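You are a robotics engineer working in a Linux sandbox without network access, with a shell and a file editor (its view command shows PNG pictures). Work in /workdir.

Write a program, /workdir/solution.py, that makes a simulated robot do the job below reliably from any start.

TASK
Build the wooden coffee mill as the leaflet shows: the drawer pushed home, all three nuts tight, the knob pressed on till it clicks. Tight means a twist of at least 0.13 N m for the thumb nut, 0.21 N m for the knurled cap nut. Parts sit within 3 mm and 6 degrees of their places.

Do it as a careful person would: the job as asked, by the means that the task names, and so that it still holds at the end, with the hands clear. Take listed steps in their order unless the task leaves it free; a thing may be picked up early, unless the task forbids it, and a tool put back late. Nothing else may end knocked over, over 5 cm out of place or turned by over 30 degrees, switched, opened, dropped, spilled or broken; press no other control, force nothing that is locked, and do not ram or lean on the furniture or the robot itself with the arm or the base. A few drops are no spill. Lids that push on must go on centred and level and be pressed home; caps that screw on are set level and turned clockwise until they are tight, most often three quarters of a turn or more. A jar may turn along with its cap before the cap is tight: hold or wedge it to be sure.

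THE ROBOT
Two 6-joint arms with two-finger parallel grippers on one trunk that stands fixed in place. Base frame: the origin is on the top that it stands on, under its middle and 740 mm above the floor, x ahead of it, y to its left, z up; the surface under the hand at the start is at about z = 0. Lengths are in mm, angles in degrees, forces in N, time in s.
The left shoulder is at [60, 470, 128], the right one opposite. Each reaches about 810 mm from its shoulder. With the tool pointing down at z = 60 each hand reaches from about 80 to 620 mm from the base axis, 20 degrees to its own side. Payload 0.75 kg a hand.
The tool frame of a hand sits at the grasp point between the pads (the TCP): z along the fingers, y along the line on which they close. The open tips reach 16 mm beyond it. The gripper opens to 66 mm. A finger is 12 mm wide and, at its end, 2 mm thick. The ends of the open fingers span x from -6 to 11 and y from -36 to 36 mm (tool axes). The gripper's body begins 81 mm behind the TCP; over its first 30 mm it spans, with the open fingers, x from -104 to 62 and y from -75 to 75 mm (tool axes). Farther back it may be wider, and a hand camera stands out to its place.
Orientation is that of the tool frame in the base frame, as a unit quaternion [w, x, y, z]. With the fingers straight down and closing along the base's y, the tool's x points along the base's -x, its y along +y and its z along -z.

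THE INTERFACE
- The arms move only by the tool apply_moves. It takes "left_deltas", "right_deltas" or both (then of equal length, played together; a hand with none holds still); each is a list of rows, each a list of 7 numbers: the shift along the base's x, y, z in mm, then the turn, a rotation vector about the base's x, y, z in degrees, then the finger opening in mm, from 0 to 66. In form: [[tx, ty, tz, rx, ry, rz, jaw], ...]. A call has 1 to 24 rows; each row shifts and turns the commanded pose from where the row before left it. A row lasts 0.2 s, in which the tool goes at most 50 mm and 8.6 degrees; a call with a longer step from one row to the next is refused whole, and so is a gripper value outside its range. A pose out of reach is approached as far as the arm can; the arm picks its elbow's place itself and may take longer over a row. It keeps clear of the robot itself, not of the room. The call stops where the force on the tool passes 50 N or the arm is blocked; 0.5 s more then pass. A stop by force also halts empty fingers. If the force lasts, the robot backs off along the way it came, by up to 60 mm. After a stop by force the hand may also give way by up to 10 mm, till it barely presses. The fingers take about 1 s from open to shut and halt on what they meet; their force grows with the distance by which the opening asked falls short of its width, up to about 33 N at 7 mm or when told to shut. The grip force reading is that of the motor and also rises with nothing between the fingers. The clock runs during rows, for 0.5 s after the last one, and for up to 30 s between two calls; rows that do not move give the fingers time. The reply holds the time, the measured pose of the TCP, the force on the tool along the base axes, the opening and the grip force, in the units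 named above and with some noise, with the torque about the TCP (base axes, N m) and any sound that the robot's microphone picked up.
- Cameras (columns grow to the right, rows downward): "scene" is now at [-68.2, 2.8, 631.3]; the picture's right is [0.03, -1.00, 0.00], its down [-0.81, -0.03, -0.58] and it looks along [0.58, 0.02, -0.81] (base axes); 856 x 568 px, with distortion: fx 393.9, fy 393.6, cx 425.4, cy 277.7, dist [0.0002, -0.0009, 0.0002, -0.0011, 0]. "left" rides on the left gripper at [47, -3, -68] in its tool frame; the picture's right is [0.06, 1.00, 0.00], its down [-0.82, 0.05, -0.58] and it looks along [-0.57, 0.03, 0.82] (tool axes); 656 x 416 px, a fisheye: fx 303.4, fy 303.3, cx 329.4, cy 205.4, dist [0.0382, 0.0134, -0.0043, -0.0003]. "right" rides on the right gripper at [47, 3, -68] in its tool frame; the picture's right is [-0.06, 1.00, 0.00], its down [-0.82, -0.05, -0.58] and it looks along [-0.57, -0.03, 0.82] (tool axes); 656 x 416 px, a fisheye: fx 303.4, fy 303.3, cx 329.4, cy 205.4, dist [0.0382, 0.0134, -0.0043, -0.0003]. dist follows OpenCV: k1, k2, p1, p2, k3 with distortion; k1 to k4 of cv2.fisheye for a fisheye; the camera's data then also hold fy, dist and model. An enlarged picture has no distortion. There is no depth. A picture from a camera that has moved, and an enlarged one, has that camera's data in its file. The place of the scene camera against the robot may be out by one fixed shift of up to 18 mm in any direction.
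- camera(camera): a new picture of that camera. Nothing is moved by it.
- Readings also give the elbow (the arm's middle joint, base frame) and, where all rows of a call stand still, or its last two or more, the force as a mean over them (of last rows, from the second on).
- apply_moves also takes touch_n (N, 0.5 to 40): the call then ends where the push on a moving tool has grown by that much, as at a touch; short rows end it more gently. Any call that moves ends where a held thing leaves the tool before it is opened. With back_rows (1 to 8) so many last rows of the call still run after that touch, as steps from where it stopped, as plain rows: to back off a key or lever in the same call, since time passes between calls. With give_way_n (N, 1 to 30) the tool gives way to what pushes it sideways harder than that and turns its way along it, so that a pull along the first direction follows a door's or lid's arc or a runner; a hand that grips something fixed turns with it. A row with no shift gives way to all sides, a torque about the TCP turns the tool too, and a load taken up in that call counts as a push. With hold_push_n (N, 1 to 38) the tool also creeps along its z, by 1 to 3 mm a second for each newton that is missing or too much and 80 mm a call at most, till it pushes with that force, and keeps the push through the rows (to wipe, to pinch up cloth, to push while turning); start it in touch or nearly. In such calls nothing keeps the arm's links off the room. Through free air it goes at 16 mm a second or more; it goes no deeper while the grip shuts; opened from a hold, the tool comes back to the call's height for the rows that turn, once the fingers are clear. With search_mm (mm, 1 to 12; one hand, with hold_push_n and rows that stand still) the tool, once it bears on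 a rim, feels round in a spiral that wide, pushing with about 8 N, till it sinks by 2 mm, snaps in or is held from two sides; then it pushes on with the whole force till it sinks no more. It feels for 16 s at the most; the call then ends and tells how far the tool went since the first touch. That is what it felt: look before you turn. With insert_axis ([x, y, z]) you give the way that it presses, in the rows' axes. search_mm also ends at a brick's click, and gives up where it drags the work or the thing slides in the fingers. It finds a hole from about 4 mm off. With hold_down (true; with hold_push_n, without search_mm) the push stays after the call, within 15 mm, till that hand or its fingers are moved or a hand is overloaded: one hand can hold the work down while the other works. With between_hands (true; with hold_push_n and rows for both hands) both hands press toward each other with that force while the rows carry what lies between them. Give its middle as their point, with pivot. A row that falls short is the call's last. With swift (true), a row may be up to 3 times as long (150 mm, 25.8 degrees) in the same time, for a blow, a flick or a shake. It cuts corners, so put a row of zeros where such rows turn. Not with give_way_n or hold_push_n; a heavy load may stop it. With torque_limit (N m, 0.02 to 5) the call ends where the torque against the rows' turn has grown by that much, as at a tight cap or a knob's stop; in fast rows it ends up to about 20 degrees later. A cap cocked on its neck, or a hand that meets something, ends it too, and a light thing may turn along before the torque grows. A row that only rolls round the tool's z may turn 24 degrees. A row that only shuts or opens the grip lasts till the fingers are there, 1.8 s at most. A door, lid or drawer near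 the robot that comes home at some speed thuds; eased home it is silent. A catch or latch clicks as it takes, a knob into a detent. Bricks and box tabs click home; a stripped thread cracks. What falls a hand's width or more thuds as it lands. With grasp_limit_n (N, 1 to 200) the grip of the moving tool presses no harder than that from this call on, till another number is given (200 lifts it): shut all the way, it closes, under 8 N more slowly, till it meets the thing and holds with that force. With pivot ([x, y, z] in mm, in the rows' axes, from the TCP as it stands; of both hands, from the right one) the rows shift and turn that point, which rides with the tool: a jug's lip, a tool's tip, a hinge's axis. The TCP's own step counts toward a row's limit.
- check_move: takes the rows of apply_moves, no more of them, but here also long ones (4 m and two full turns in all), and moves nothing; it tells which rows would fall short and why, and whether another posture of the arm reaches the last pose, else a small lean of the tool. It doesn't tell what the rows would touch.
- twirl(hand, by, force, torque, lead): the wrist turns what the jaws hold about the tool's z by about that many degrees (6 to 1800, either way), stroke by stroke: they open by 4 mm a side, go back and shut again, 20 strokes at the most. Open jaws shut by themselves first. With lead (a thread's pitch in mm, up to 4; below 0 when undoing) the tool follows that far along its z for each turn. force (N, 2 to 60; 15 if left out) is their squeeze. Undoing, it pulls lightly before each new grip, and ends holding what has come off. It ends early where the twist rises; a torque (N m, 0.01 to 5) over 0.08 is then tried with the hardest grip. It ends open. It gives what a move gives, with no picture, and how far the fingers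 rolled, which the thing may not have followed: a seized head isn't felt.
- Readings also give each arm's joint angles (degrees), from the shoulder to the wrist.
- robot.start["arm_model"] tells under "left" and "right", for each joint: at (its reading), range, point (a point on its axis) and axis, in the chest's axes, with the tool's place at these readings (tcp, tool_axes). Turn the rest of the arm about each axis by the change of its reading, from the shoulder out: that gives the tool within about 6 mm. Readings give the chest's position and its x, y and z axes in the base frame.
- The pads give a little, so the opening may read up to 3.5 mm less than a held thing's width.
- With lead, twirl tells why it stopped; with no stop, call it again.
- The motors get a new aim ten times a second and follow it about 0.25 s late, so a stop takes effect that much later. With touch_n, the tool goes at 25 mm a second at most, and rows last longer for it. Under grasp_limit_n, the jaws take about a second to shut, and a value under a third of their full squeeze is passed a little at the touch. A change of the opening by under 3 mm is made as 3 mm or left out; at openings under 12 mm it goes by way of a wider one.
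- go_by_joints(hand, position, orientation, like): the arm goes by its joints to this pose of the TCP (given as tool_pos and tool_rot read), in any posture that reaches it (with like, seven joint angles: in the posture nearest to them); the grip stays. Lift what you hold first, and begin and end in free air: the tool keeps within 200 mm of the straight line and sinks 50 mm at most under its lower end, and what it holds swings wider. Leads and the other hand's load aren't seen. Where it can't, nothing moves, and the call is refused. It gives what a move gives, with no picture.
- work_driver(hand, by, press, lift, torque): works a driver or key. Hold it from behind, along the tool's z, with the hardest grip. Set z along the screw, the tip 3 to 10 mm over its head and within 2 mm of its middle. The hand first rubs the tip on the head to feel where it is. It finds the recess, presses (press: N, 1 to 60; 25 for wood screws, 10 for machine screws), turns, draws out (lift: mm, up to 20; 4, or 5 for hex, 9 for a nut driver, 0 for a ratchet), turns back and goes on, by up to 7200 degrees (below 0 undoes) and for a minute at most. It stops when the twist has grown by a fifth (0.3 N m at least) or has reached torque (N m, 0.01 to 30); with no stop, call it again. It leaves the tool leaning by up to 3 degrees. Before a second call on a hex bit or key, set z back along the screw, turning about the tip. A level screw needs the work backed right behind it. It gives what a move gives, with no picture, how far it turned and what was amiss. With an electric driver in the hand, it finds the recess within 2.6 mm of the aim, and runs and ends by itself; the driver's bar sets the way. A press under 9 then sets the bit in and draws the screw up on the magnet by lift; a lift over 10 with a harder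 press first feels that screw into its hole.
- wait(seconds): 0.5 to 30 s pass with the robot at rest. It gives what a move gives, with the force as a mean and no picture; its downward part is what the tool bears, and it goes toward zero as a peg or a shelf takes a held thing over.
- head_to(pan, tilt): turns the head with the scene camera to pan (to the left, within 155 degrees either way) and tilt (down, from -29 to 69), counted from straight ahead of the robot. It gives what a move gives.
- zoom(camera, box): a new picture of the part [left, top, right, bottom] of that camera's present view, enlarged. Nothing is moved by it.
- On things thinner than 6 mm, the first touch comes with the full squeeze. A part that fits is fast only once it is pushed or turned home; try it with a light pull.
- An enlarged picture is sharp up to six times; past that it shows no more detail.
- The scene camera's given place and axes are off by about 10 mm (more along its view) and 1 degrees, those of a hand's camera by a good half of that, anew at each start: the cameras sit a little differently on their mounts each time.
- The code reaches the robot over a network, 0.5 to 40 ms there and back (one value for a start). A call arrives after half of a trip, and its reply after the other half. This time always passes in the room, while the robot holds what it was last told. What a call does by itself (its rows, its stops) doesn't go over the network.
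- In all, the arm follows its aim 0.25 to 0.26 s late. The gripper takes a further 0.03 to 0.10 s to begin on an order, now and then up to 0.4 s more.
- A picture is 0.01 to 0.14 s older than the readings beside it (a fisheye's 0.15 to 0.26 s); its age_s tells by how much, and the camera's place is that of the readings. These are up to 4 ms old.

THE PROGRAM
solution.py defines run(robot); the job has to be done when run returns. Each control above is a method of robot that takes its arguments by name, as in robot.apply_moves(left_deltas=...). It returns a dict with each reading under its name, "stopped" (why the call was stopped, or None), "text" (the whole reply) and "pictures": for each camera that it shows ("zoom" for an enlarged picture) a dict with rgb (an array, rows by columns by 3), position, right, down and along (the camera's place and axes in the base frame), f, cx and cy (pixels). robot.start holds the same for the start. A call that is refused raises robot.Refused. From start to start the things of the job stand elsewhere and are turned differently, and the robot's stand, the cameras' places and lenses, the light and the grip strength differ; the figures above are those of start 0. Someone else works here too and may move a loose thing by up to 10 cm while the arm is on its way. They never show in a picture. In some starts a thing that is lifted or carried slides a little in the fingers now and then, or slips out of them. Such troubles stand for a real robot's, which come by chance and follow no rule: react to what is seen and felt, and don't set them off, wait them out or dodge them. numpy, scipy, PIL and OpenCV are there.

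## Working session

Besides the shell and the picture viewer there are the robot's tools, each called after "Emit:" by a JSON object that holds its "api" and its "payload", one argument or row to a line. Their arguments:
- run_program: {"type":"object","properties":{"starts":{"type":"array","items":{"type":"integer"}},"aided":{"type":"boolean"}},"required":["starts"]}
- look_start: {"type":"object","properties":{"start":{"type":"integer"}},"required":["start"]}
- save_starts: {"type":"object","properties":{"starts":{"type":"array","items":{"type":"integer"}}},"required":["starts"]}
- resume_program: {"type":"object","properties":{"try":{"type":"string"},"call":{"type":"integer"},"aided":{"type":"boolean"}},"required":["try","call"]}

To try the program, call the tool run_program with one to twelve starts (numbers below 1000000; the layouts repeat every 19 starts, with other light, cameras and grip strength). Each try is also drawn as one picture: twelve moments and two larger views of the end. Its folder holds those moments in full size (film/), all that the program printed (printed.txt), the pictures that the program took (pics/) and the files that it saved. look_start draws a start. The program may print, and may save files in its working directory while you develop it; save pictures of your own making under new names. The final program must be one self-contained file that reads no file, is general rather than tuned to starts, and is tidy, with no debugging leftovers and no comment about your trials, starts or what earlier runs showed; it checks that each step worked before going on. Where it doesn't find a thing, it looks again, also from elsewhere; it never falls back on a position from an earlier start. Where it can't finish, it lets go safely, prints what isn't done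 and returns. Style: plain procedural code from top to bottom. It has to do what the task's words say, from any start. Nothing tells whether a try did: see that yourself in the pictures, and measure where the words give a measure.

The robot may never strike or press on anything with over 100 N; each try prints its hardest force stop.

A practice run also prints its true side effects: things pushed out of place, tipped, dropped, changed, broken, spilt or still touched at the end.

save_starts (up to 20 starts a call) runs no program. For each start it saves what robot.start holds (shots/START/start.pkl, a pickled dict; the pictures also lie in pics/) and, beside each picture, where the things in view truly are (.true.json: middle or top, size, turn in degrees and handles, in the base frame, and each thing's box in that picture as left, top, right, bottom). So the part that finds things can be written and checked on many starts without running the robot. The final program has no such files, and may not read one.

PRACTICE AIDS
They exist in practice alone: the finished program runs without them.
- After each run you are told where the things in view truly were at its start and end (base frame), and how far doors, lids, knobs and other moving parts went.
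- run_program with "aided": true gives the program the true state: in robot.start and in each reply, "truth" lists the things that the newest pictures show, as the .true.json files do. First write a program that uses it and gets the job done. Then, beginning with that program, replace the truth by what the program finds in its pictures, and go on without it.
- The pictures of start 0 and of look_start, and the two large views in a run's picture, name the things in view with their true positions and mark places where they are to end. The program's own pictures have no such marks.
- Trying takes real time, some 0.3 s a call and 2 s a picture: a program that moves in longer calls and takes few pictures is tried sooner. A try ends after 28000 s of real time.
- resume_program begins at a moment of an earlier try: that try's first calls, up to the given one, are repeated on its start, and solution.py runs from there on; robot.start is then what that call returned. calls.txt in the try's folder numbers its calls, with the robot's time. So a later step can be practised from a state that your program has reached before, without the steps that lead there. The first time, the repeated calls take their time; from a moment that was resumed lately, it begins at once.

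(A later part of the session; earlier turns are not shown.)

```bash
cd /workdir && cat src/g_look.py src/d_fit.py && python3 lv.py 40_70 954 956 957 959
```

```text
# ---------------------------------------------------------------- looking with the hands' cameras, and calibration

FAIR, ENOUGH, SURE, USUAL = 0.155, 0.2, 0.29, 0.38  # shares of a thing's edges found in a picture
ON_TABLE = (30, 30, 3, 0.6, 0.6, 20)  # how far a thing's six freedoms may lie from what is believed of it


def zoom_in(whole, points, margin):
    """An enlarged picture that takes in these points and so many mm around them."""
    height, width = whole['rgb'].shape[:2]
    pixels = np.clip(project(whole, points), 0, [width, height])
    half = np.ptp(pixels, axis=0) / 2 + margin * pixels_per_mm(whole, points.mean(0))
    half = np.maximum(half, width / 13)
    middle = (pixels.min(0) + pixels.max(0)) / 2
    corners = np.clip([middle - half, middle + half], 0, [width, height])
    picture = ask('zoom', camera=whole['camera'], box=[int(v) for v in corners.ravel()])['pictures']['zoom']
    return dict(as_view(picture), at=whole['at'], screens=whole['screens'], keen=whole['keen'])


def hand_view(hand, points=None, margin=10.0):
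    """A picture from the hand's camera: enlarged on these points if they need less than the whole of it."""
    known = dict(camera=hand, at=tool_now(hand) @ state['mount'][hand], keen=state['keen'][hand],
                 screens=placed(pair(SCREENS, reading(hand, 'finger_gap')), tool_now(hand)))
    whole = dict(state['lens'][hand], **known)
    if points is None or np.ptp(np.clip(project(whole, points), 0, whole['rgb'].shape[1::-1]), axis=0).max() > 380:
        return dict(as_view(ask('camera', camera=hand)['pictures'][hand]), **known)
    return zoom_in(whole, points, margin)


def shifts_that_fit(solids, T, view, within, others, level):
    """The poses, shifted across the view by up to so many mm, at which the edges agree best with the picture.

    They keep their height if they are to stay level, or else their distance from the camera.
    """
    points, tangents = visible_edges(solids, T, view, others)
    if len(points) < 20:
        return []
    centre = carry(T, points.mean(0))
    scale = pixels_per_mm(view, centre)
    blur = max(within / 25, size(points.std(0)) / 35, 0.3, 1 / scale)
    pixels, normals = edge_pixels(view, T, *(a[::len(points) // 200 + 1] for a in (points, tangents)))
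    steps = np.arange(-within, within + 0.01, 1.5 * blur) * scale
    grid = np.stack(np.meshgrid(steps, steps), -1)
    score = agreement(view, pixels + grid[:, :, None], normals, blur * scale).mean(-1)
    peaks = np.argwhere(score == ndimage.maximum_filter(score, 5))
    peaks = peaks[np.argsort(-score[tuple(peaks.T)])][:3]
    rays = rays_through(view, project(view, centre) + grid[tuple(peaks.T)])
    sight = centre - view['at'][:3, 3]
    rays *= sight[2] / rays[:, 2:] if level and rays[:, 2].max() < -0.4 else size(sight)
    return [(score[tuple(peak)], pose(ray - sight) @ T, blur) for peak, ray in zip(peaks, rays)]


def spun(T, yaws):
    return [T @ flat(0, 0, 0, yaw) for yaw in yaws]


def surest(fits):
    return max(fits, key=lambda fit: fit[1])


def fit_near(solids, poses, view, within, spread, others=()):
    """The best fitting pose within so many mm of one of these, and its share of edges found."""
    level = spread[0] > 3 * spread[2]
    starts = [start for T in poses for start in shifts_that_fit(solids, T, view, within, others, level)]
    starts.sort(key=lambda start: -start[0])
    starts = [(start, wide * blur) for score, start, blur in starts[:4] if score > 0.7 * starts[0][0] for wide in (3, 1.3)]
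    fits = []
    for start, reach in starts + [(poses[0], 1.2)]:
        fine = max(0.3, 2.5 / pixels_per_mm(view, start[:3, 3]))
        fits.append(refine(solids, start, [view], spread, others, np.geomspace(max(reach, fine), fine, 5)))
    return surest(fits)


def fit_among(solids, poses, view, blur, spread, others=()):
    """The best fitting pose near one of these, which lie about twice the blur apart, and its share of edges found."""
    scale, scores = pixels_per_mm(view, poses[0][:3, 3]), []
    for T in poses:
        points, tangents = visible_edges(solids, T, view, others)
        scores.append(agreement(view, *edge_pixels(view, T, points, tangents), blur * scale).sum() / (len(points) + 60)
                      if len(points) else 0)
    fine = max(0.3, 2.5 / scale)
    reaches = np.geomspace(max(2 * blur, fine), fine, 5)
    return surest(refine(solids, poses[i], [view], spread, others, reaches) for i in np.argsort(scores)[-4:])


def calibrate_mount(hand, picture):
    """Finds where the hand's camera truly sits, from how it sees the open fingers."""
    state['lens'][hand] = whole = as_view(picture)
    whole['at'] = inv(arm_pose(hand, angles_now(hand))) @ whole['at']
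    edges = [straight_edge(*((ends + Y * reading(hand, 'finger_gap') / 2) * [1, side, 1]), X, -X, 0, 0.7)
             for ends in FINGER_EDGES for side in (-1, 1)]
    fingers = [dict(plain(box(0, 1, 0, 1, 900, 901)), edges=np.vstack(edges))]
    points, tangents = (a[::4] for a in visible_edges(fingers, np.eye(4), whole))
    shifts = np.stack(np.meshgrid(*[np.arange(-18, 18.1, 1.5)] * 3), -1).reshape(-1, 1, 3)
    score = agreement(whole, *edge_pixels(whole, np.eye(4), points + shifts, tangents), 2.8).mean(1)
    spread = (20, 20, 20, 1, 1, 1)
    fits = [refine(fingers, pose(shifts[i, 0]), [whole], spread, (), (3, 2, 1.3, 0.8, 0.6)) for i in np.argsort(-score)[:4]]
    T = surest(fits)[0]
    close = dict(as_view(ask('zoom', camera=hand, box=[165, 86, 495, 416])['pictures']['zoom']), at=whole['at'])
    T = refine(fingers, T, [whole, close], spread, (), (0.8, 0.5, 0.4))[0]
    state['mount'][hand] = inv(T) @ whole['at']


def look_poses(hand, point, far, count, pitches, suits):
    """Free and reachable poses, as unlike each other as can be, from which the hand's camera sees this point."""
    toward = bearing(point - state['shoulder'][hand])
    poses = []
    for farther in (0, 60, 120):
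        seen = state['mount'][hand][:3, 3] + (far + farther) * unit([-0.33, 0, 1])
        for pitch in pitches:
            for yaw in (0, -40, 40, -85, 85):
                for lean in (0, -15, 15):
                    poses.append(pointing(point, toward + yaw, pitch) @ pose(turn=(lean, 0, 0)) @ pose(-seen))
    poses = np.array(poses)
    angles = angles_for(hand, poses)
    good = within_reach(angles) & (angles[:, 2] > 35)
    good[good] = clearance(hand_solids(66), poses[good], obstacles(hand), 45.0) > 44
    good &= forearm_room(hand, poses, obstacles(hand), 30.0) > 29
    good[good] = [suits(eye) for eye in (poses[good] @ state['mount'][hand])[:, :3, 3]]
    poses, angles, chosen = poses[good], angles[good] * [2, 1, 1, 1, 1, 0.4], [0]
    while len(chosen) < min(count, len(poses)):
        chosen.append(np.linalg.norm(angles[:, None] - angles[chosen], axis=-1).min(1).argmax())
    return poses[chosen] if len(poses) else []


def lookouts(point, far=220, count=3, pitches=(0, 15, 30, 45), hand=None, suits=lambda eye: True):
    """Takes a hand, by default the nearer, to one pose after another from which its camera sees this point."""
    for hand in [hand] if hand else [nearer_hand(point), other(nearer_hand(point))]:
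        park(other(hand))
        for T in look_poses(hand, point, far, count, pitches, suits):
            try:
                travel(hand, T)
            except Failed:
                continue
            if state['jaw'][hand] < 66:
                set_jaw(hand, 66)
            yield hand
            count -= 1
        if not count:
            return


def solve_offsets(sightings):
    """The joints' offsets and the case's place that best explain all the sightings of the case."""
    def misses(x):
        offsets = dict(zip(HANDS, x[:18].reshape(2, 9)))
        errors = np.array([arm_pose(hand, angles, offsets[hand]) @ seen for hand, angles, seen in sightings])
        errors = inv(flat(x[18], x[19], 80, x[20])) @ errors @ pose(80 * Z)
        return np.r_[(x[:18].reshape(2, 9) / [2, 2, 2, 2, 2, 2, 2, 2, 10]).ravel(), errors[:, :3, 3].ravel() / 0.6,
                     Rotation.from_matrix(errors[:, :3, :3]).as_rotvec(degrees=True).ravel() / 0.15]

    case = place_of('case')
    first = np.r_[state['offsets']['left'], state['offsets']['right'], case[:2, 3], yaw_of(case)]
    x = optimize.least_squares(misses, first, loss='soft_l1', max_nfev=40).x
    state['offsets'] = dict(zip(HANDS, x[:18].reshape(2, 9)))
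    note_place('case', at=flat(x[18], x[19], 0, x[20]))


def shows_front(view, at):
    """How much speaks for the drawer's opening being where it would be with the case at this pose."""
    points, tangents = visible_edges(SHAPES['case'], at, view)
    front = (np.abs(points[:, 0]) < 32) & (points[:, 1] < 0) & (np.abs(points[:, 2] - 42) < 28)
    pixels, normals = edge_pixels(view, at, points[front], tangents[front])
    return (agreement(view, pixels, normals, 0.8 * pixels_per_mm(view, at[:3, 3])) - 0.55).sum()


def calibrate_arms():
    """Looks at the case from several sides: that shows its front, how the readings are off, and how keen the cameras are."""
    sightings, front = [], 0.0
    for hand in HANDS:
        shares = []
        for _ in lookouts(carry(place_of('case'), 70 * Z), 230, 7, hand=hand):
            view = hand_view(hand, dots_of('case'), 15 if shares else 45)
            at, share = fit_near(SHAPES['case'], spun(place_of('case'), [0] if shares else [0, -6, 6]), view,
                                 25 if shares else 70, (30, 30, 30, 5, 5, 5), solids_around('case') + ROBOT)
            if share > ENOUGH:
                shares.append(share)
                front += shows_front(view, at) - shows_front(view, at @ flat(0, 0, 0, 180))
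                sightings.append((hand, angles_now(hand), inv(tool_now(hand)) @ at))
                solve_offsets(sightings)
        if len(shares) < 2:
            raise Failed(f'the {hand} hand does not get to see the case')
        state['keen'][hand] = min(1.0, state['keen'][hand] * np.median(shares) / USUAL)
        say('KEEN', hand, state['keen'][hand], 'front', front)
    if front < 0:
        note_place('case', at=place_of('case') @ flat(0, 0, 0, 180))

# ---------------------------------------------------------------- pictures, and fitting solids to their edges

def as_view(picture):
    """A picture with its camera. 'at' is the camera's pose: x to the right, y down, z along the view.

    'keen' is how well the camera shows edges, against a good one.
    """
    at = pose(picture['position'])
    at[:3, :3] = Rotation.from_matrix(np.array([picture[k] for k in ('right', 'down', 'along')]).T).as_matrix()
    rgb = np.asarray(picture['rgb'])
    return dict(at=at, rgb=rgb, tone=np.sqrt(rgb.astype(np.float32) + 4), f=picture['f'],
                centre=np.array([picture['cx'], picture['cy']]), layers={}, screens=[], keen=1.0,
                fisheye=picture['dist'] if picture.get('model') == 'fisheye' else None)


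def project(view, points):
    p = carry(inv(view['at']), points)
    if view['fisheye'] is None:
        return p[..., :2] / np.maximum(p[..., 2:], 1e-3) * view['f'] + view['centre']
    r = np.hypot(p[..., :1], p[..., 1:2]) + 1e-9
    a = np.minimum(np.arctan2(r, p[..., 2:]), 1.5)
    return p[..., :2] / r * a * np.polyval(list(view['fisheye'])[::-1] + [1], a * a) * view['f'] + view['centre']


def rays_through(view, pixels):
    """The directions in which these pixels look."""
    p = (np.asarray(pixels, float) - view['centre']) / view['f']
    if view['fisheye'] is not None:
        a = r = np.linalg.norm(p, axis=-1, keepdims=True) + 1e-9
        for _ in range(5):
            a = r / np.polyval(list(view['fisheye'])[::-1] + [1], a * a)
        p = p / r * np.tan(np.minimum(a, 1.5))
    return unit(np.concatenate([p, np.ones_like(p[..., :1])], -1)) @ view['at'][:3, :3].T


def in_frame(view, pixels, margin=3):
    height, width = view['rgb'].shape[:2]
    inside = (pixels > margin).all(-1) & (pixels < np.array([width, height]) - 1 - margin).all(-1)
    if view['fisheye'] is not None:
        inside &= np.linalg.norm(pixels - view['centre'], axis=-1) < 335
    return inside


def pixels_per_mm(view, point):
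    across = unit(np.cross(point - view['at'][:3, 3], view['at'][:3, 1]))
    return size(project(view, point + across) - project(view, point))


def sample(image, pixels):
    """The image's values at these places."""
    places = pixels.reshape(-1, 2).astype(np.float32)
    padded = np.zeros((len(places) // 1024 + 1, 1024, 2), np.float32)
    padded.reshape(-1, 2)[:len(places)] = places
    values = cv2.remap(image, padded, None, cv2.INTER_LINEAR, borderMode=cv2.BORDER_REPLICATE)
    return values.reshape(padded.size // 2, -1)[:len(places)].reshape(pixels.shape[:-1] + image.shape[2:])


def edge_layer(view, blur):
    """Per pixel, at this blur: the edge's strength and its doubled direction, and the strength of mere grain."""
    blur = 2 ** (round(2 * np.log2(max(blur, 1.0))) / 2)
    if blur not in view['layers']:
        soft = cv2.GaussianBlur(view['tone'], (0, 0), blur)
        gx, gy = (cv2.Sobel(soft, cv2.CV_32F, dx, 1 - dx, ksize=1) * (blur * 1.25) for dx in (1, 0))
        xx, yy, xy = (gx * gx).mean(2), (gy * gy).mean(2), (gx * gy).mean(2)
        grain = max(0.12, 3.0 * float(np.sqrt(np.percentile((xx + yy)[::3, ::3], 35))))
        view['layers'][blur] = np.dstack([xx + yy, xx - yy, 2 * xy]), grain
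    return view['layers'][blur]


def visible_edges(solids, T, view, others=()):
    """Edge points and tangents, in the solids' own frame, that this view shows when they stand at T."""
    eye = view['at'][:3, 3]
    corners, points, tangents, shows = edge_points(solids, carry(inv(T), eye))
    keep = np.flatnonzero(shows & in_frame(view, project(view, carry(T, points))))
    keep = keep[~hidden(placed(solids, T) + list(others) + view['screens'], carry(T, corners[keep]), eye)]
    return points[keep], tangents[keep]


def edge_pixels(view, T, points, tangents):
    pixels = project(view, carry(T, points))
    along = unit(project(view, carry(T, points + 0.1 * tangents)) - pixels)
    return pixels, np.stack([-along[..., 1], along[..., 0]], -1)


def across(values, normals):
    """From edge_layer's values: the squared strength across the normals less that along the edge."""
    nx, ny = normals[..., 0], normals[..., 1]
    return values[..., 1] * (nx * nx - ny * ny) + values[..., 2] * 2 * nx * ny


def agreement(view, pixels, normals, blur):
    """Near 1 where the picture has an edge of the expected direction, about 0 in clutter or on a blank."""
    layer, grain = edge_layer(view, blur)
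    values = sample(layer, pixels)
    return across(values, normals) / (values[..., 0] + 4 * grain ** 2) * in_frame(view, pixels, 0)


def nearest_edges(view, pixels, normals, reach):
    """How far along each normal the likeliest edge lies, and how much it counts."""
    layer, grain = edge_layer(view, reach / 6)
    steps = np.linspace(-1, 1, 25) * max(reach, 3.0)
    values = sample(layer, pixels[:, None] + steps[:, None] * normals[:, None])
    strength = np.sqrt(np.maximum(across(values, normals[:, None]), 0))
    before, middle, after = strength[:, :-2], strength[:, 1:-1], strength[:, 2:]
    clear = middle ** 2 / (values[:, 1:-1, 0] + grain ** 2)
    merit = ((middle >= before) & (middle > after)) * clear * middle ** 0.3 * np.exp(-2 * (steps[1:-1] / steps[-1]) ** 2)
    pick = np.arange(len(pixels)), merit.argmax(1)
    between = (after[pick] - before[pick]) / (2 * (2 * middle[pick] - before[pick] - after[pick]) + 1e-9)
    weight = (merit[pick] > 0) * clear[pick] ** 2 * middle[pick] / (middle[pick] + 3 * grain)
    return steps[1:-1][pick[1]] + np.clip(between, -1, 1) * (steps[1] - steps[0]), weight


def refine(solids, T, views, spread, others=(), reaches=(2.5, 1.6, 1.0, 0.6, 0.4)):
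    """Moves T until the solids' edges lie on the pictures' edges.

    spread says how far each of the six freedoms may lie from T; reaches are the search widths in mm.
    Returns the pose and the share of edge points that found an edge; it is low if those all run one way.
    """
    guess, stiff = T, np.diag(1 / np.array(spread, float) ** 2)
    for reach in reaches:
        edges = [visible_edges(solids, T, view, others) for view in views]
        for _ in range(3):
            found = []
            for view, (points, tangents) in zip(views, edges):
                if len(points):
                    scale = pixels_per_mm(view, carry(T, points.mean(0)))
                    pixels, normals = edge_pixels(view, T, points, tangents)
                    miss, weight = nearest_edges(view, pixels, normals, reach * scale)
                    moved = [project(view, carry(nudge(T, 0.01 * step), points)) - pixels for step in np.eye(6)]
                    found.append(((np.array(moved) * normals).sum(2).T / 0.01, miss, weight,
                                  np.full(len(miss), max(reach * scale, 3.0) / 3), normals))
            if not found:
                return T, 0.0
            rows, misses, weights, widths, normals = map(np.concatenate, zip(*found))
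            step = np.zeros(6)
            for _ in range(4):
                trust = weights / (1 + ((misses - rows @ step) / widths) ** 2) ** 2
                weighted = rows.T * trust / (2 * widths) ** 2
                step = np.linalg.solve(weighted @ rows + stiff, weighted @ misses + stiff @ gap(T, guess))
            T = nudge(T, step)
    share = np.sqrt(abs(np.linalg.det(normals.T * trust @ normals)) / max(np.linalg.det(normals.T @ normals), 100))
    return T, share / views[0]['keen']
```

View /workdir/m.png

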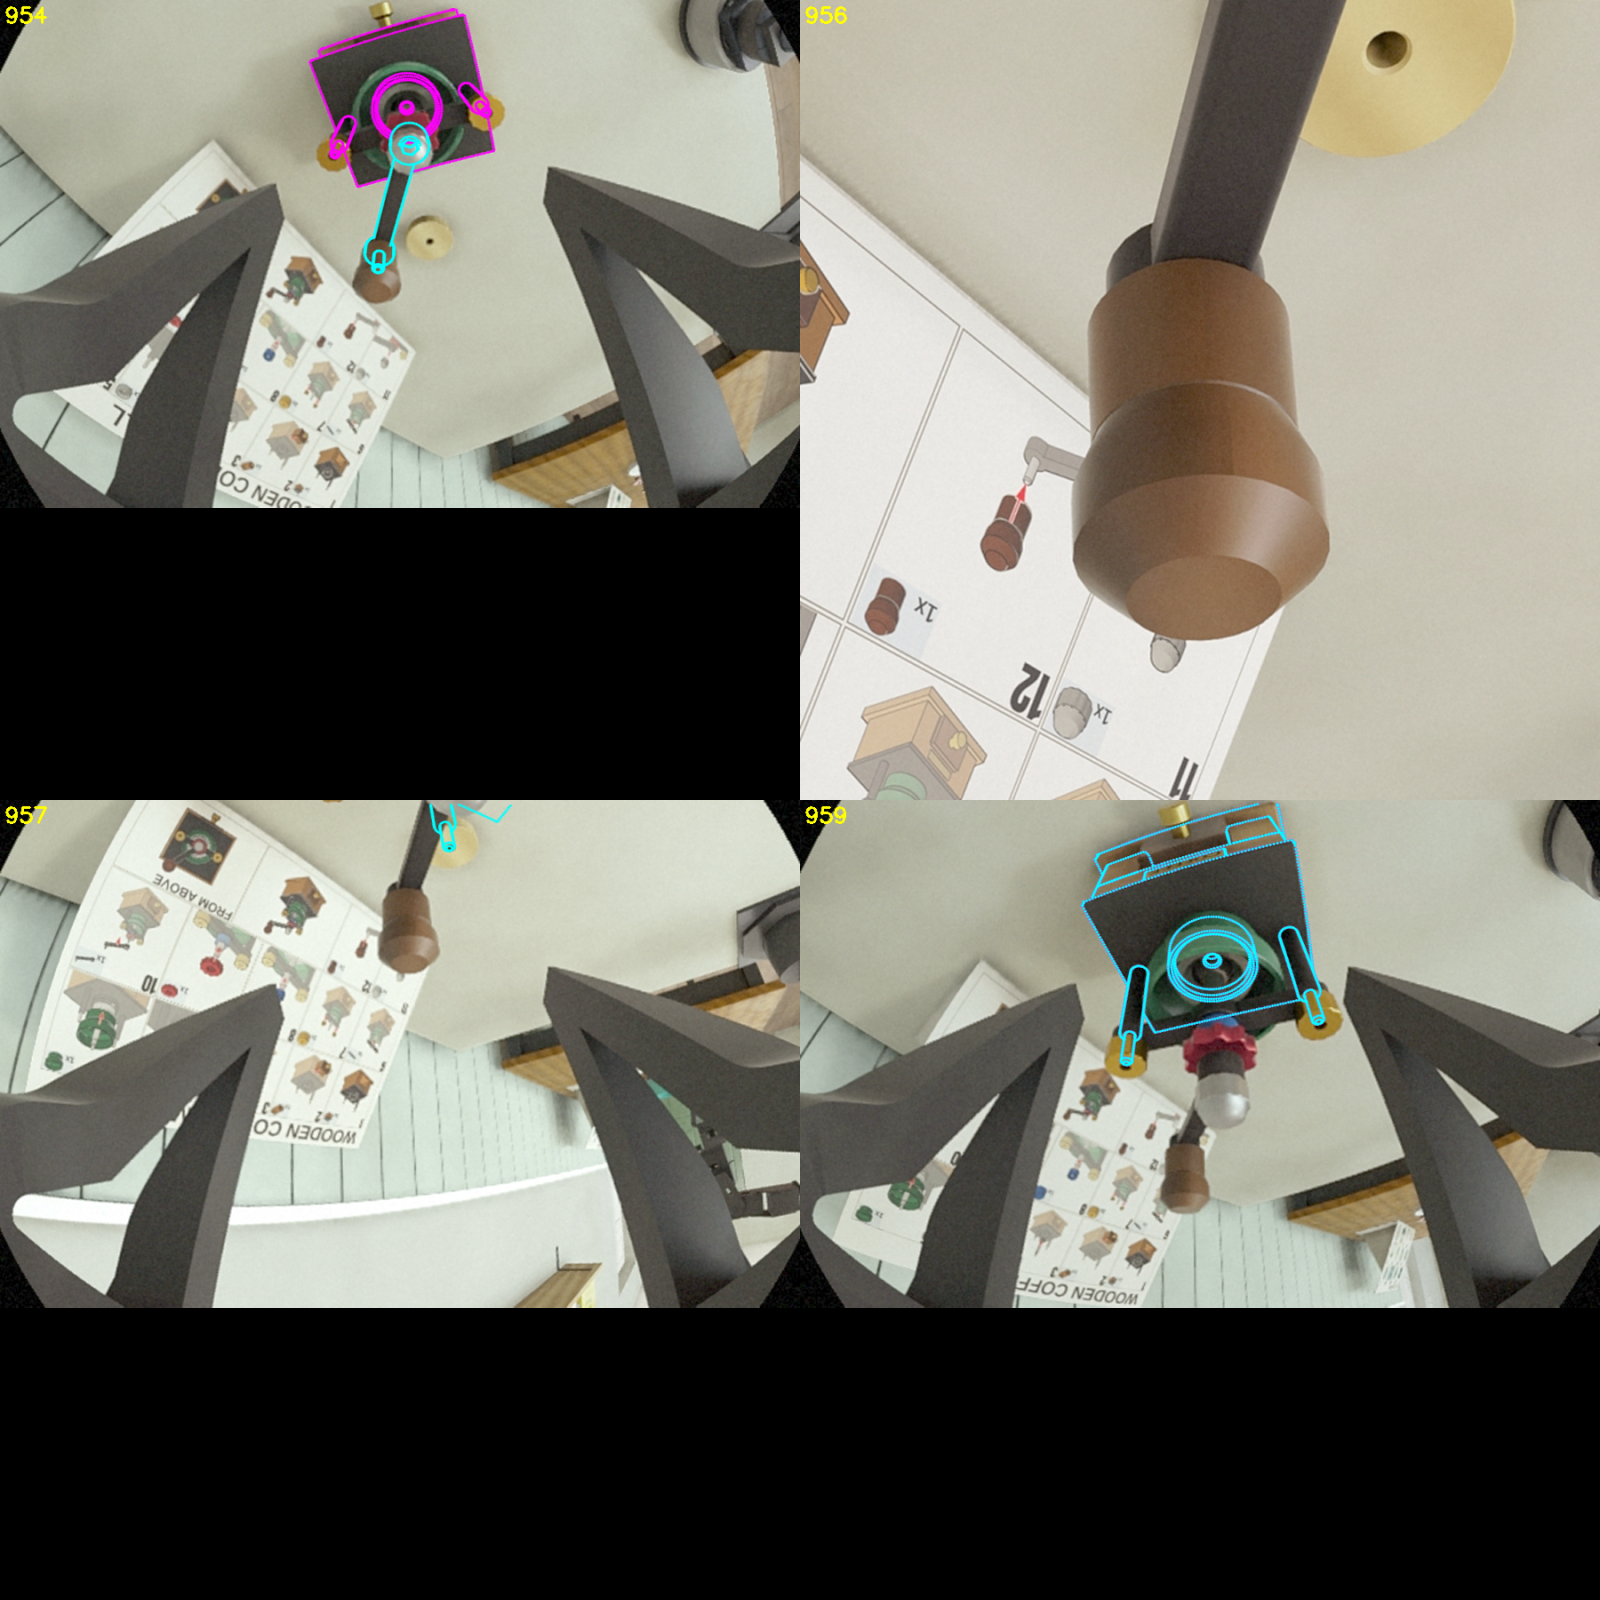

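```bash
cd /workdir && cat src/h_zfind.py src/i_pick.py
```

```text
# ---------------------------------------------------------------- finding things on the table
# A tint is a colour against the table's, in logarithms: how bright, how much redder than green, greener than blue.

BARE, IRON, STEEL = (-0.1, 0, 0), (-1.45, 0.04, 0.04), (-0.35, 0, 0.02)
TINTS = {'case': IRON, 'drawer': (-0.9, 0.37, 0.43), 'hopper': (-1.2, -0.5, 0.3), 'bridge': IRON, 'crank': IRON,
         'wheel': (-1.2, 1.1, 0.4), 'collar': (-0.8, -0.35, -0.45), 'thumb nut': (-0.7, 0.2, 0.95),
         'knob': (-0.95, 0.3, 0.25), 'ring': STEEL, 'shaft': STEEL, 'block': (-0.2, 0.07, 0.28), 'cap nut': STEEL}
RESTS = {'case': [0], 'drawer': [0, 90, 180, 270], 'hopper': [0, 75, 180], 'bridge': [0], 'crank': [0, 90, 270],
         'knob': [83, 0, 180], 'ring': [0, 90, 180], 'shaft': [0, 96], 'cap nut': [0, 90, 180], 'thumb nut': [0, 90],
         'collar': [0, 90], 'wheel': [0, 90], 'block': [0, 90]}  # the tilts at which things can lie
PLATES = [box(-185, 185, y - 120, y + 120, 0, 3, spacing=30) for y in (-470, 470)]  # dark, under the arms
PANS = (0, 70, -70, 140, -140)
CELL = 2.5
GRID = np.stack(np.meshgrid(np.arange(-500, 800, CELL), np.arange(-700, 700, CELL), 0.0), -1)[:, :, 0]

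# How dark the leaflet is, from 0 to 9, in squares of 15 mm: twenty rows from its top down.
INK = """
0445445443345554246330000000 1222233221231122221222100021 2000342001530002220023300052 0010000100000100011200014300
0286200443000310034421048800 0799501554002551145543048720 0688403853002431255455354551 1012011111120111333334432221
3000221001530004420015410021 0032000100000000000000001200 0043000241010420003810004200 0355200454023210030300015410
0343100443025453145421024310 1011111010113223122343112100 4000333001600000400111113000 0000000000000046200003889300
0021000170000078500003979300 0021010050000399800003979400 1134321220000398600002787300 2343123111111113111111121111
"""


def free_pixels(view, plates=PLATES):
    """Where the picture shows neither the robot nor a thing that is already known."""
    covered = np.zeros(view['rgb'].shape[:2], np.uint8)
    hands = [body for hand in HANDS for body in placed(hand_solids(reading(hand, 'finger_gap')), tool_now(hand))]
    for body in solids_around() + ROBOT + plates + hands:
        dots = all_dots([body])
        dots = dots[carry(inv(view['at']), dots)[:, 2] > 25]
        if len(dots):
            cv2.fillConvexPoly(covered, cv2.convexHull(project(view, dots).astype(np.int32)), 1)
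    return cv2.dilate(covered, np.ones((7, 7), np.uint8)) == 0


def on_grid(view, image, height):
    """The image as it would lie on a level at this height; zero where the view doesn't reach."""
    pixels = project(view, GRID + height * Z)
    return sample(image.astype(np.float32), pixels) * in_frame(view, pixels)


def soft(image, width):
    return cv2.GaussianBlur(image, (0, 0), width)


def cells_in(outline):
    mask = np.zeros(GRID.shape[:2], np.uint8)
    return cv2.fillConvexPoly(mask, cv2.convexHull(((outline - GRID[0, 0, :2]) / CELL).astype(np.int32)), 1) > 0


def likeness(tints, tint):
    return np.exp(-0.5 * (((tints - tint) / [0.45, *[0.06 + 0.25 * size(tint[1:])] * 2]) ** 2).sum(-1))


def chart(view):
    """What a view shows of the table: its free pixels, their tints and slopes, and the cells that lie on the table."""
    free = free_pixels(view)
    bare = (on_grid(view, free, 0) > 0.9) & cells_in(state['table'])
    if bare.sum() < 300:
        return None
    logs = np.log(view['rgb'].astype(np.float32) + 12)
    red, green, blue = np.moveaxis(logs - np.median(sample(logs, project(view, GRID[bare])), 0), -1, 0)
    tints = np.dstack([(red + green + blue) / 3, red - green, green - blue])
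    slopes = np.array([cv2.Sobel(soft(logs, 1.0), cv2.CV_32F, dx, 1 - dx) / 8 for dx in (1, 0)])
    slopes /= np.sqrt((slopes ** 2).sum((0, 3)) + 0.05 ** 2)[..., None]
    patches = ndimage.label(on_grid(view, likeness(tints, BARE) * ((slopes ** 2).sum((0, 3)) < 0.3), 0) > 0.3)[0]
    top = bare | np.isin(patches, patches[bare & (patches > 0)])
    top = cells_in(GRID[top, :2]) & (from_shoulders(GRID).min(0) < 660)
    if place_of('leaflet') is not None:
        top &= carry(inv(place_of('leaflet')), GRID)[..., 1] < 80
    return free, tints, slopes, top


def likely_spots(view, kind):
    """Places where the view shows a patch of this kind's tint and size, with edges all round and table beyond."""
    charted, dots = chart(view), all_dots(SHAPES[kind])
    if charted is None:
        return []
    free, tints, slopes, top = charted
    height, width = dots[:, 2].max() / 2, np.ptp(dots, axis=0)[:2].max() / 3 / CELL
    xx, yy, xy = (soft(on_grid(view, (slopes[i] * slopes[j]).sum(-1) * free, height), width)
                  for i, j in ((0, 0), (1, 1), (0, 1)))
    table, seen = (soft(on_grid(view, image * free, height), 2 * width + 6) for image in (likeness(tints, BARE), 1))
    score = soft(on_grid(view, likeness(tints, TINTS[kind]) * free, height), width) * (table / (seen + 0.05)) ** 2
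    score *= np.sqrt(np.abs(xx + yy - 0.9 * np.hypot(xx - yy, 2 * xy))) * (0.15 + 0.85 * top)
    score *= from_shoulders(GRID).min(0) < 740
    peaks = (score == ndimage.maximum_filter(score, int(2 * width) + 9)) & (score > max(0.004, 0.2 * score.max()))
    return sorted(zip(score[peaks], GRID[peaks]), key=lambda peak: -peak[0])[:5]


def on_spot(kind, poses, spot):
    """The poses shifted so that a thing of this kind touches the table, with its middle over the spot."""
    poses = np.array(poses)
    dots = carry(poses, all_dots(SHAPES[kind]))
    poses[:, :2, 3] += spot[:2] - (dots.min(1) + dots.max(1))[:, :2] / 2
    poses[:, 2, 3] -= dots[..., 2].min(1)
    return poses


def rests(kind, spot, tilt):
    """The poses in which a thing of this kind rests on the spot at this tilt."""
    T = pose(turn=tilt * (X if kind == 'crank' else -Y))
    length = size(np.ptp(carry(T, all_dots(SHAPES[kind])), axis=0)[:2])
    yaws = FACETS.get(kind, [0])
    if tilt % 180 or kind in PERIOD:
        yaws = np.arange(0, 360 if tilt % 180 else PERIOD[kind], np.clip(800 / length, 5, 20))
    return on_spot(kind, [flat(0, 0, 0, yaw) @ T for yaw in yaws], spot)


def outlined_spots(view, kind):
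    """Places where the view shows the edges of such a thing standing upright, whatever its colour and surroundings."""
    unknown, found = free_pixels(view, []).astype(np.float32), []
    spots = GRID[::32, ::32].reshape(-1, 3)
    for spot in spots[in_frame(view, project(view, spots)) & (from_shoulders(spots).min(0) < 700)]:
        for score, at, _ in shifts_that_fit(SHAPES[kind], rests(kind, spot, 0)[0], view, 45, [], True):
            pixels = project(view, carry(at, all_dots(SHAPES[kind])))
            found.append((score * (sample(unknown, pixels) * in_frame(view, pixels)).mean(), at[:3, 3] * [1, 1, 0]))
    for _ in range(3):
        if found:
            best = max(found, key=lambda entry: entry[0])
            found = [entry for entry in found if size(entry[1] - best[1]) > 20]
            yield best


def come_to_rest(name, at):
    """How a thing lies after it has been let go in this pose."""
    kind, tilt = things[name]['kind'], tilt_of(at)
    fall = min((rest - tilt for rest in RESTS[kind]), key=abs)
    dots = carry(at, all_dots(SHAPES[kind]))
    return on_spot(kind, [pose(turn=fall * unit(np.cross(Z, at[:3, 2]))) @ at], (dots.min(0) + dots.max(0)) / 2)[0]


def fit_at(view, kind, spot, spread=ON_TABLE):
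    """Enlarges the view on a spot and fits a thing of this kind there. Returns how sure that is, and the pose."""
    dots, free = all_dots(SHAPES[kind]), free_pixels(view, []).astype(np.float32)
    length = np.ptp(dots, axis=0).max()
    within, fits = 8 + 0.3 * length, []
    ways = [rests(kind, spot, tilt) for tilt in RESTS[kind]]
    close = zoom_in(view, carry(np.concatenate(ways), dots[::10]).reshape(-1, 3), within + 5)
    for poses in ways:
        at, share = fit_near(SHAPES[kind], poses, close, within, spread, solids_around() + ROBOT)
        pixels = project(view, carry(at, dots))
        fits.append((share * (0.7 if fits else 1) * min(1.0, (sample(free, pixels) * in_frame(view, pixels)).mean() / 0.7), at))
        if fits[-1][0] > SURE:
            break
    return max(fits, key=lambda fit: fit[0])


def fit_leaflet(view):
    """The upright pose at which the leaflet's ink matches the picture best, and how well, up to 1."""
    sheet = np.stack(np.meshgrid(np.arange(-202.5, 203, 15), np.arange(284.5, -1, -15), 0.0), -1).reshape(-1, 3)
    ink = np.array([float(digit) for digit in INK if digit.isdigit()])
    sheet, dark = carry(SHAPES['leaflet'][0]['at'], sheet), -soft(view['tone'].mean(2), 3)

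    def match(places, step):
        poses = np.tile(np.eye(4), (len(places), 1, 1))
        poses[:, :3, :3], poses[:, :2, 3] = euler('Z', [places[:, 2]]), places[:, :2]
        pixels = project(view, carry(poses, sheet[::step]))
        seen, values = in_frame(view, pixels), sample(dark, pixels)
        values = (values - (values * seen).sum(1, keepdims=True) / (seen.sum(1, keepdims=True) + 1e-9)) * seen
        return unit(values) @ unit(ink[::step] - ink[::step].mean())

    spots = GRID[::5, ::5].reshape(-1, 3)
    spots = spots[in_frame(view, project(view, spots)) & (np.linalg.norm(spots, axis=1) < 850)]
    places = [np.c_[spots[:, :2], bearing(spots.T) - 90 + turn] for turn in range(-45, 46, 6)]
    scores = np.concatenate([match(some, 5) for some in places])
    steps = np.stack(np.meshgrid(*[np.arange(-2, 3)] * 3), -1).reshape(-1, 3) * [3, 3, 1.5]
    places = (np.vstack(places)[np.argsort(-scores)[:30], None] + steps).reshape(-1, 3)
    scores = match(places, 1)
    x, y, yaw = places[scores.argmax()]
    return flat(x, y, 0, yaw), scores.max()


def head_view(pan):
    for hand in HANDS:
        park(hand)
    ask('head_to', pan=pan, tilt=64)
    view = as_view(ask('camera', camera='scene')['pictures']['scene'])
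    return dict(view, camera='scene', at=view['at'] @ state['head'])


def correct_head(view, seen, true):
    """Takes the head's camera to sit so that what it saw at one pose is at the other."""
    state['head'] = state['head'] @ inv(view['at']) @ true @ inv(seen) @ view['at']
    view['at'] = true @ inv(seen) @ view['at']


def find_case():
    for pan in PANS:
        view = head_view(pan)
        for _, spot in likely_spots(view, 'case'):
            share, at = fit_at(view, 'case', spot, (30, 30, 30, 3, 3, 20))
            if share > ENOUGH:
                note_place('case', at=flat(*at[:2, 3], 0, yaw_of(at)))
                correct_head(view, at, place_of('case'))
                return view
    raise Failed('the case is nowhere to be seen')


def find_leaflet():
    best = 0.5
    for pan in PANS:
        at, match = fit_leaflet(head_view(pan))
        if match > best:
            best = match
            note_place('leaflet', at=at)
        if best > 0.75:
            return


def vantage_views(near):
    """One view of the table after another: from the head, and from the hands, beginning near this point."""
    yield head_view(0)
    yield from map(hand_view, lookouts(near, 260, 2))
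    yield from map(head_view, PANS[1:])
    spots = table_spots(-60)
    while len(spots):
        near = spots[np.linalg.norm(spots - near, axis=1).argmin()]
        spots = spots[np.linalg.norm(spots - near, axis=1) > 220]
        yield from map(hand_view, lookouts(near, 260, 1))


def look_closer(name, point):
    if min(distance(body, carry(inv(body['at']), point)) for body in solids_around() + ROBOT) < 3:
        return
    for hand in lookouts(point, 200, 2, (15, 0, 30)):
        share, at = fit_at(hand_view(hand), things[name]['kind'], point)
        if share > FAIR:
            note_place(name, at=at)
        if not FAIR / 2 < share <= FAIR:
            return


def search_view(view, names, spotter, trusted):
    """Seeks these things in one view. What it leaves in doubt, a hand goes to look at."""
    doubts = []
    for name in missing(names):
        kind, guesses = things[name]['kind'], []
        for score, spot in spotter(view, kind):
            share, at = fit_at(view, kind, spot)
            if share > SURE and trusted:
                note_place(name, at=at)
                break
            if share > 0.05:
                guesses.append((score * share, share, name, carry(at, all_dots(SHAPES[kind]).mean(0))))
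        doubts += sorted(guesses, key=lambda guess: -guess[0])[:2]
    for _, _, name, point in sorted(doubts, key=lambda doubt: -doubt[1]):
        if missing([name]):
            look_closer(name, point)


def search(names, near):
    """Finds these things on the table: by their tints, or failing that by their outlines."""
    for spotter in (likely_spots, outlined_spots):
        for number, view in enumerate(vantage_views(near)):
            search_view(view, names, spotter, number == 0 or view['camera'] in HANDS)
            if not missing(names) or number > 1 and not missing(SEATS):
                return
    raise Failed(f'the {missing(names)[0]} is nowhere to be seen')


def survey():
    """Finds everything on the table, and calibrates the cameras and the arms on the way."""
    names = sorted([*SEATS, 'block'], key=lambda name: list(TINTS).index(name.rstrip(' 12')))
    things.update({name: dict(kind=name.rstrip(' 12')) for name in ['case', 'leaflet', *names]})
    for hand in HANDS:
        calibrate_mount(hand, state['robot'].start['pictures'][hand])
    for hand in HANDS:
        relax(hand)
    learn_table()
    view = find_case()
    find_leaflet()
    first = place_of('case')
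    calibrate_arms()
    case = place_of('case')
    correct_head(view, min(spun(first, (0, 180)), key=lambda at: abs(gap(at, case)[5])), case)
    find_leaflet()
    learn_table()
    search(names, case[:3, 3] + 120 * unit(case[:3, 3]))
    learn_table()
# ---------------------------------------------------------------- taking things up and setting them down

FACETS = {'thumb nut': (0, 10, 20), 'cap nut': (0, 10, 20), 'wheel': (0, 12, 24)}  # yaws at which to seek the knurls


def dots_of(name):
    return carry(place_of(name), all_dots(shape_of(name)))


def turned_by_lugs(at, view):
    """The ring's pose with its lugs where the picture shows them; among all its edges they count for little."""
    body, *lugs = SHAPES['ring']
    others, scale = placed([body], at) + solids_around('ring'), pixels_per_mm(view, at[:3, 3])
    shifts = 0.3 * scale * np.stack(np.meshgrid([-1, 0, 1], [-1, 0, 1]), -1).reshape(-1, 1, 2)

    def score(yaw):
        T = at @ flat(0, 0, 0, yaw)
        pixels, normals = edge_pixels(view, T, *visible_edges(lugs, T, view, others))
        found = (agreement(view, pixels + shifts, normals, 0.2 * scale) - 0.3).sum(1).max()
        believed = (0.5 if len(pixels) > 25 else 1.5) * np.exp(-(yaw / 4) ** 2)
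        return found / np.sqrt(len(pixels) + 40) + believed

    say('lugs', *max(((yaw, round(score(yaw), 1)) for yaw in np.arange(-90, 90, 1.5)), key=lambda p: p[1]))
    return at @ flat(0, 0, 0, max(np.arange(-90, 90, 1.5), key=score))


def see_on_table(hand, name, within):
    """Looks at a thing near where it is believed to be, and corrects that belief."""
    state['handled'] = name
    view = hand_view(hand, dots_of(name), within * 0.7)
    at, share = fit_near(shape_of(name), spun(place_of(name), FACETS.get(things[name]['kind'], [0])), view, within,
                         ON_TABLE, solids_around(name))
    if share < FAIR:
        raise Failed(f'the {name} is not where it was')
    note_place(name, at=turned_by_lugs(at, view) if name == 'ring' else at)


def see_lugs():
    """The ring's lugs show only from close by, and its grip depends on them."""
    for hand in lookouts(place_of('ring')[:3, 3], 170, 2, (15, 0, 30)):
        see_on_table(hand, 'ring', 20)


def see_in_hand(hand, name, view, within=5.0):
    """Corrects the belief of how a thing sits in the fingers, where it may slide or swing. False if it isn't seen."""
    tool, others, yaws = tool_now(hand), solids_around(name), FACETS.get(things[name]['kind'], [0])
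    at, share = fit_near(shape_of(name), spun(place_of(name), yaws), view, within, (4, 4, 4, 4, 4, 4), others)
    if share < 0.75 * max(things[name].get('share', 0.4), 0.33):
        poses = [T for swing in range(-40, 41, 10) for out in (-5, 0, 5, 10)
                 for T in spun(tool @ pose((0, 0, out), (0, swing, 0)) @ state['gripped'], yaws)]
        moved = fit_near(shape_of(name), poses, hand_view(hand, dots_of(name), 18), 12, (6, 4, 6, 4, 10, 4), others)
        if moved[1] > 1.15 * max(share, ENOUGH):
            at, share = moved
    if share > FAIR:
        note_place(name, held=(hand, inv(tool) @ at), share=share)
    return share > FAIR


def alike(name, at, wanted):
    """The thing's pose with that turn about its axis, among those that make no difference, nearest to the wanted."""
    turn = yaw_of(inv(at) @ wanted)
    period = PERIOD.get(things[name]['kind'])
    return at @ flat(0, 0, 0, turn - wrap(turn, period) if period else turn)


def grasp(hand, name, grip, width):
    planned, dots = place_of(name), carry(inv(grip), all_dots(shape_of(name)))
    near = np.clip(TIP[2] - dots[np.abs(dots[:, 0]) < 10, 2].min() + 11, 22, 36)  # where the tips are still clear of it
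    state.update(handled=name, trying=((hand, name), planned @ grip))

    def aim(back):
        return alike(name, place_of(name), planned) @ grip @ pose(-back * Z)

    park(other(hand))
    state['jaw'][hand] = wide_for(width)
    travel(hand, aim(HOVER))
    see_on_table(hand, name, 20)
    if size(gap(planned @ grip, aim(0))[3:]) > 15:
        raise Failed(f'the {name} is turned otherwise than it seemed')
    glide(hand, aim(near))
    see_on_table(hand, name, 5)
    if size(carry(inv(aim(0)), tool_now(hand)[:3, 3])[:2]) > 3:
        settle(hand, aim(near - 3), aim(0)[:3, 2], 2.0)
    if creep(hand, aim(0), aim(0)[:3, 2]) > 5:
        raise Failed(f'the fingers do not get round the {name}')
    set_jaw(hand, 0, grasp_limit_n=200)
    if not width - 5 < reading(hand, 'finger_gap') < width + 3:
        raise Failed(f'the fingers did not shut on the {name}')
    state['gripped'] = inv(tool_now(hand)) @ place_of(name)
    note_place(name, held=(hand, state['gripped']))
    del state['trying']


def pick(hand, name, grip, width):
    grasp(hand, name, grip, width)
    rise(hand, 25)
    see_in_hand(hand, name, hand_view(hand, dots_of(name), 6))


def let_go(hand, name, **where):
    relax(hand)
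    note_place(name, **where)
    set_jaw(hand, loose_for(reading(hand, 'finger_gap') + 2))


def tool_for(name, at):
    """The pose of the tool that has the held thing at this place."""
    return at @ inv(things[name]['held'][1])


def set_down(hand, name, at):
    travel(hand, lifted(tool_for(name, at), 25))
    creep(hand, tool_for(name, lifted(at, -2)), -Z, give=4.0)
    let_go(hand, name, at=come_to_rest(name, place_of(name)))
    back_off(hand, 40)


def slide_case(hand, grip, width, goal):
    """The case is too heavy to carry, so it is slid over the table."""
    grasp(hand, 'case', grip, width)
    level, lead, firm = np.array([1, 1, 0, 0, 0, 1]), np.zeros(6), reading(hand, 'finger_gap')
    for _ in range(20):
        start = tool_now(hand)
        step = gap(start, tool_for('case', goal)) * level
        if size(step[:3]) < 4 and abs(step[5]) < 3 or size(lead[:3]) > 70 or reading(hand, 'finger_gap') < firm - 2.5:
            break
        step /= max(1, size(step[:3]) / 25, abs(step[5]) / 15)
        glide(hand, nudge(start, step), 5.0)
        lead += step - gap(start, tool_now(hand)) * level
    at = place_of('case')
    let_go(hand, 'case', at=flat(*at[:2, 3], 0, yaw_of(at)))
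    back_off(hand, 90)
    find_mill()
```

```bash
cd /workdir && cat src/h_plan.py && grep -n "knob\|cap nut\|thumb nut\|collar\|wheel" src/c_parts.py
```

```text
# ---------------------------------------------------------------- choosing grips

ROUND = np.arange(0, 360, 15)
PITCHES = (0, -15, 15, -30, 30, 45)
LYING = tuple(side * pitch for pitch in (40, 50, 60, 75, 90, 105, 120) for side in (-1, 1))
UPENDED = tuple(side * pitch for pitch in (130, 140, 150, 175) for side in (-1, 1))


def grips(width, spots, turns, pitches, cost=0.0, pad=2.0):
    """Tool poses in a part's frame. A spot is x, y, the height of the fingertips' lowest corner, and a yaw."""
    return [(flat(0, 0, 0, turn) @ pointing((x, y, low + 5 * np.abs(heading(pitch)).sum()), yaw, pitch)
             @ pose((-pad, 0, 5 - TIP[2])), width, cost)
            for x, y, low, yaw in spots for turn in turns for pitch in pitches]


GRIPS = {
    'case': [grip for yaw in (0, -12, 12, -20, 20)
             for grip in grips(53.8, [(0, 0, 86, yaw)], (0, 180), (-40, -30, -15, 30, 38, 45), abs(yaw) / 12)],
    'drawer': grips(56, [(0, 14, 12, 90)], [0], PITCHES + (8, 22, 38)) + grips(56, [(0, 36, 12, 90)], [0], PITCHES, 1.0)
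    + grips(56, [(0, 36, 12, -90), (0, 70, 12, -90), (0, 70, 12, 90)], [0], PITCHES, 2.0),
    'shaft': grips(12, [(0, 0, 72, 0)], ROUND, PITCHES + LYING),
    'ring': grips(45.9, [(0, 0, 9.5, 0)], ROUND, PITCHES + LYING)
    + grips(45.9, [(0, 0, 3, yaw) for yaw in range(45, 136, 15)], (0, 180), UPENDED),
    'hopper': grips(3.2, [(0, -37.2, 37, 0), (0, 37.2, 37, 0)], ROUND, PITCHES + (-50, -40, 38, 55))
    + grips(3.4, [(0, -29.1, 0, 0), (0, 29.1, 0, 0)], ROUND, UPENDED),
    'bridge': grips(25.9, [(0, 0, 2, 0)], (0, 180), PITCHES)
    + grips(25.9, [(0, 0, 2, yaw) for yaw in (-30, -15, 15, 30)], (0, 180), PITCHES, 0.5),
    'thumb nut': grips(22.3, [(0, 0, 2.5, 0)], ROUND, PITCHES + LYING, pad=0),
    'collar': grips(20.8, [(0, 0, 2.5, 0)], ROUND, PITCHES + LYING),
    'wheel': grips(35, [(0, 0, 2, 0)], ROUND, PITCHES) + grips(35, [(0, 0, -0.5, 0)], ROUND, LYING, 1.0),
    'crank': grips(11.7, [(22, 0, 2, 0), (22, 0, 2, 180)], [0], PITCHES)
    + grips(21.9, [(0, 0, 2.5, yaw) for yaw in (-40, -20, 20, 40, 140, 160, 200, 220)], [0], PITCHES, 3.0),
    'cap nut': grips(23.5, [(0, 0, 2.5, 0)], ROUND, PITCHES + LYING, pad=0),
    'knob': grips(29.6, [(0, 0, 22, 0)], ROUND, PITCHES + LYING + UPENDED),
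}
PERIOD = {'case': 360, 'drawer': 360, 'crank': 360, 'ring': 180, 'bridge': 180, 'shaft': 60}  # the rest are round
LEVEL = 0.14  # how much the line on which the fingers close may slope
HOVER = 60.0  # how far back from a grip the hand first looks


def wide_for(width):
    return min(66.0, width + 14)


def loose_for(width):
    return min(66.0, width + 8)


def strain(hand, poses):
    """How awkward each pose is for the arm; without limit where it is out of reach."""
    q = angles_for(hand, poses)
    pitch = np.degrees(np.arccos(np.clip(-poses[..., 2, 2], -1, 1)))
    cost = ((np.maximum(48 - q[..., 2], 0) / 12) ** 2 + (pitch / 28) ** 2 + (q[..., 5] / 140) ** 4
            + (np.maximum(30 - q[..., 4], 0) / 10) ** 2)
    return np.where(within_reach(q), cost, np.inf)


def effort(hand, ways, opening, strangers, familiars, nearest):
    """The cost of each way, which is a row of tool poses: its strain, and how near it comes to things.

    The fingers are meant to come close to the familiars, but not nearer than the nearest.
    """
    cost = strain(hand, ways).max(1)
    good = np.flatnonzero(np.isfinite(cost))
    if len(good):
        poses = ways[good].reshape(-1, 4, 4)
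        _, first, again = np.unique(np.round(poses.reshape(-1, 16), 1) + 0.0, True, True, axis=0)
        poses = poses[first]
        room = np.minimum.reduce([clearance(hand_solids(opening), poses, strangers + ROBOT, 16.0),
                                  (clearance(pair(FINGERS, opening), poses, familiars, 5.0) - nearest + 1) * 4,
                                  clearance(PALM, poses, familiars, 16.0), clearance(PALM, poses, ROBOT, 32.0) - 16,
                                  forearm_room(hand, poses, strangers + familiars + ROBOT, 16.0)])
        room = room[again.ravel()].reshape(len(good), -1).min(1)
        cost[good] += np.where(room > 4, (np.maximum(16 - room, 0) / 5) ** 2, np.inf)
    return cost


def mill_effort(hand, ways, opening, *but):
    """The cost of each way to a place at the mill or on the table."""
    mill = [name for name in things if name == 'case' or 'seat' in things[name]]
    rest = [name for name in things if name not in mill]
    return effort(hand, ways, opening, solids_around(*mill, *but), solids_around(*rest, *but) + TABLE, 1.0)


def poor_sight(hand, poses, point):
    """The cost of having this point far from the middle of the camera's view."""
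    seen = unit(carry(inv(poses @ state['mount'][hand]), [point])[:, 0])
    return beyond(np.degrees(np.arccos(seen[:, 2])), 35, 60)


def pick_costs(hand, name, at, suits):
    """For each grip, the cost of taking the thing from this place. Grips that have been tried in vain cost more."""
    tools, widths, costs = map(np.array, zip(*GRIPS[things[name]['kind']]))
    costs[[not suits(tool) for tool in tools]] = np.inf
    tools = at @ tools
    ways = np.stack([tools @ pose(-back * Z) for back in np.linspace(0, HOVER, 4)], 1)
    costs[(np.abs(tools[:, 2, 1]) > LEVEL) | (tools[:, 2, 2] > -0.6)] = np.inf
    for tried in state['tried'].get((hand, name), []):
        costs += 3 * np.exp(-4 * ((tools - tried)[:, :3, :3] ** 2).sum((1, 2)))
    for width in set(widths):
        which = (widths == width) & np.isfinite(costs)
        costs[which] += effort(hand, ways[which], wide_for(width), solids_around(name),
                               placed(shape_of(name), at) + TABLE, -1.0)
    return costs


def turned_ways(name, at):
    return np.array([at @ flat(0, 0, 0, turn) for turn in range(0, 360, PERIOD.get(things[name]['kind'], 15))])


def best_grip(name, at, goals, backs, suits=lambda grip: True, watched=None):
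    """The cheapest way to bring a thing from a place to one of the goals: its cost, hand, grip, width and goal.

    backs are the steps from the goal through which it comes in; the camera is to see the watched point from the last.
    """
    kind = things[name]['kind']
    tools, widths, _ = map(np.array, zip(*GRIPS[kind]))
    plans = [(np.inf,)]
    for hand in HANDS:
        costs = pick_costs(hand, name, at, suits)
        for width in set(widths):
            which = np.flatnonzero((widths == width) & np.isfinite(costs))
            ways = np.array(backs) @ (goals[None] @ tools[which, None]).reshape(-1, 1, 4, 4)
            total = np.where(np.abs(ways[:, 0, 2, 1]) > LEVEL, np.inf, 0)
            total[total == 0] = mill_effort(hand, ways[total == 0], loose_for(width), name)
            if watched is not None:
                total += poor_sight(hand, ways[:, -1], watched)
            total = total.reshape(len(which), len(goals)) + costs[which, None]
            if len(which):
                i, j = np.unravel_index(total.argmin(), total.shape)
                plans.append((total[i, j], hand, tools[which[i]], width, goals[j]))
    return min(plans, key=lambda plan: plan[0])
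38:    'thumb nut': [prism(polygon([11.5, 11.18, 10.83, 11.18], 12), 0, 13.1, bevel=0.5, spacing=0.7),
40:    'collar': [lathe([(6.4, 1), (7.4, 0), (9.9, 0), (10.4, 0.5), (10.4, 12.5), (9.9, 13), (7.4, 13), (6.4, 12)],
42:    'wheel': [prism(COGS, 0, 9, holes=[COGS * 0.36], bevel=0.5, spacing=0.7)],
48:    'cap nut': [prism(polygon([12.1, 11.78, 11.4, 11.78], 12), 0, 11, bevel=0.5, spacing=0.7),
50:    'knob': [lathe([(3.8, 17), (3.8, 1), (4.8, 0), (11.8, 0), (12.4, 0.6), (12.4, 18), (14.8, 25.2, 3), (14.8, 32.1),
```

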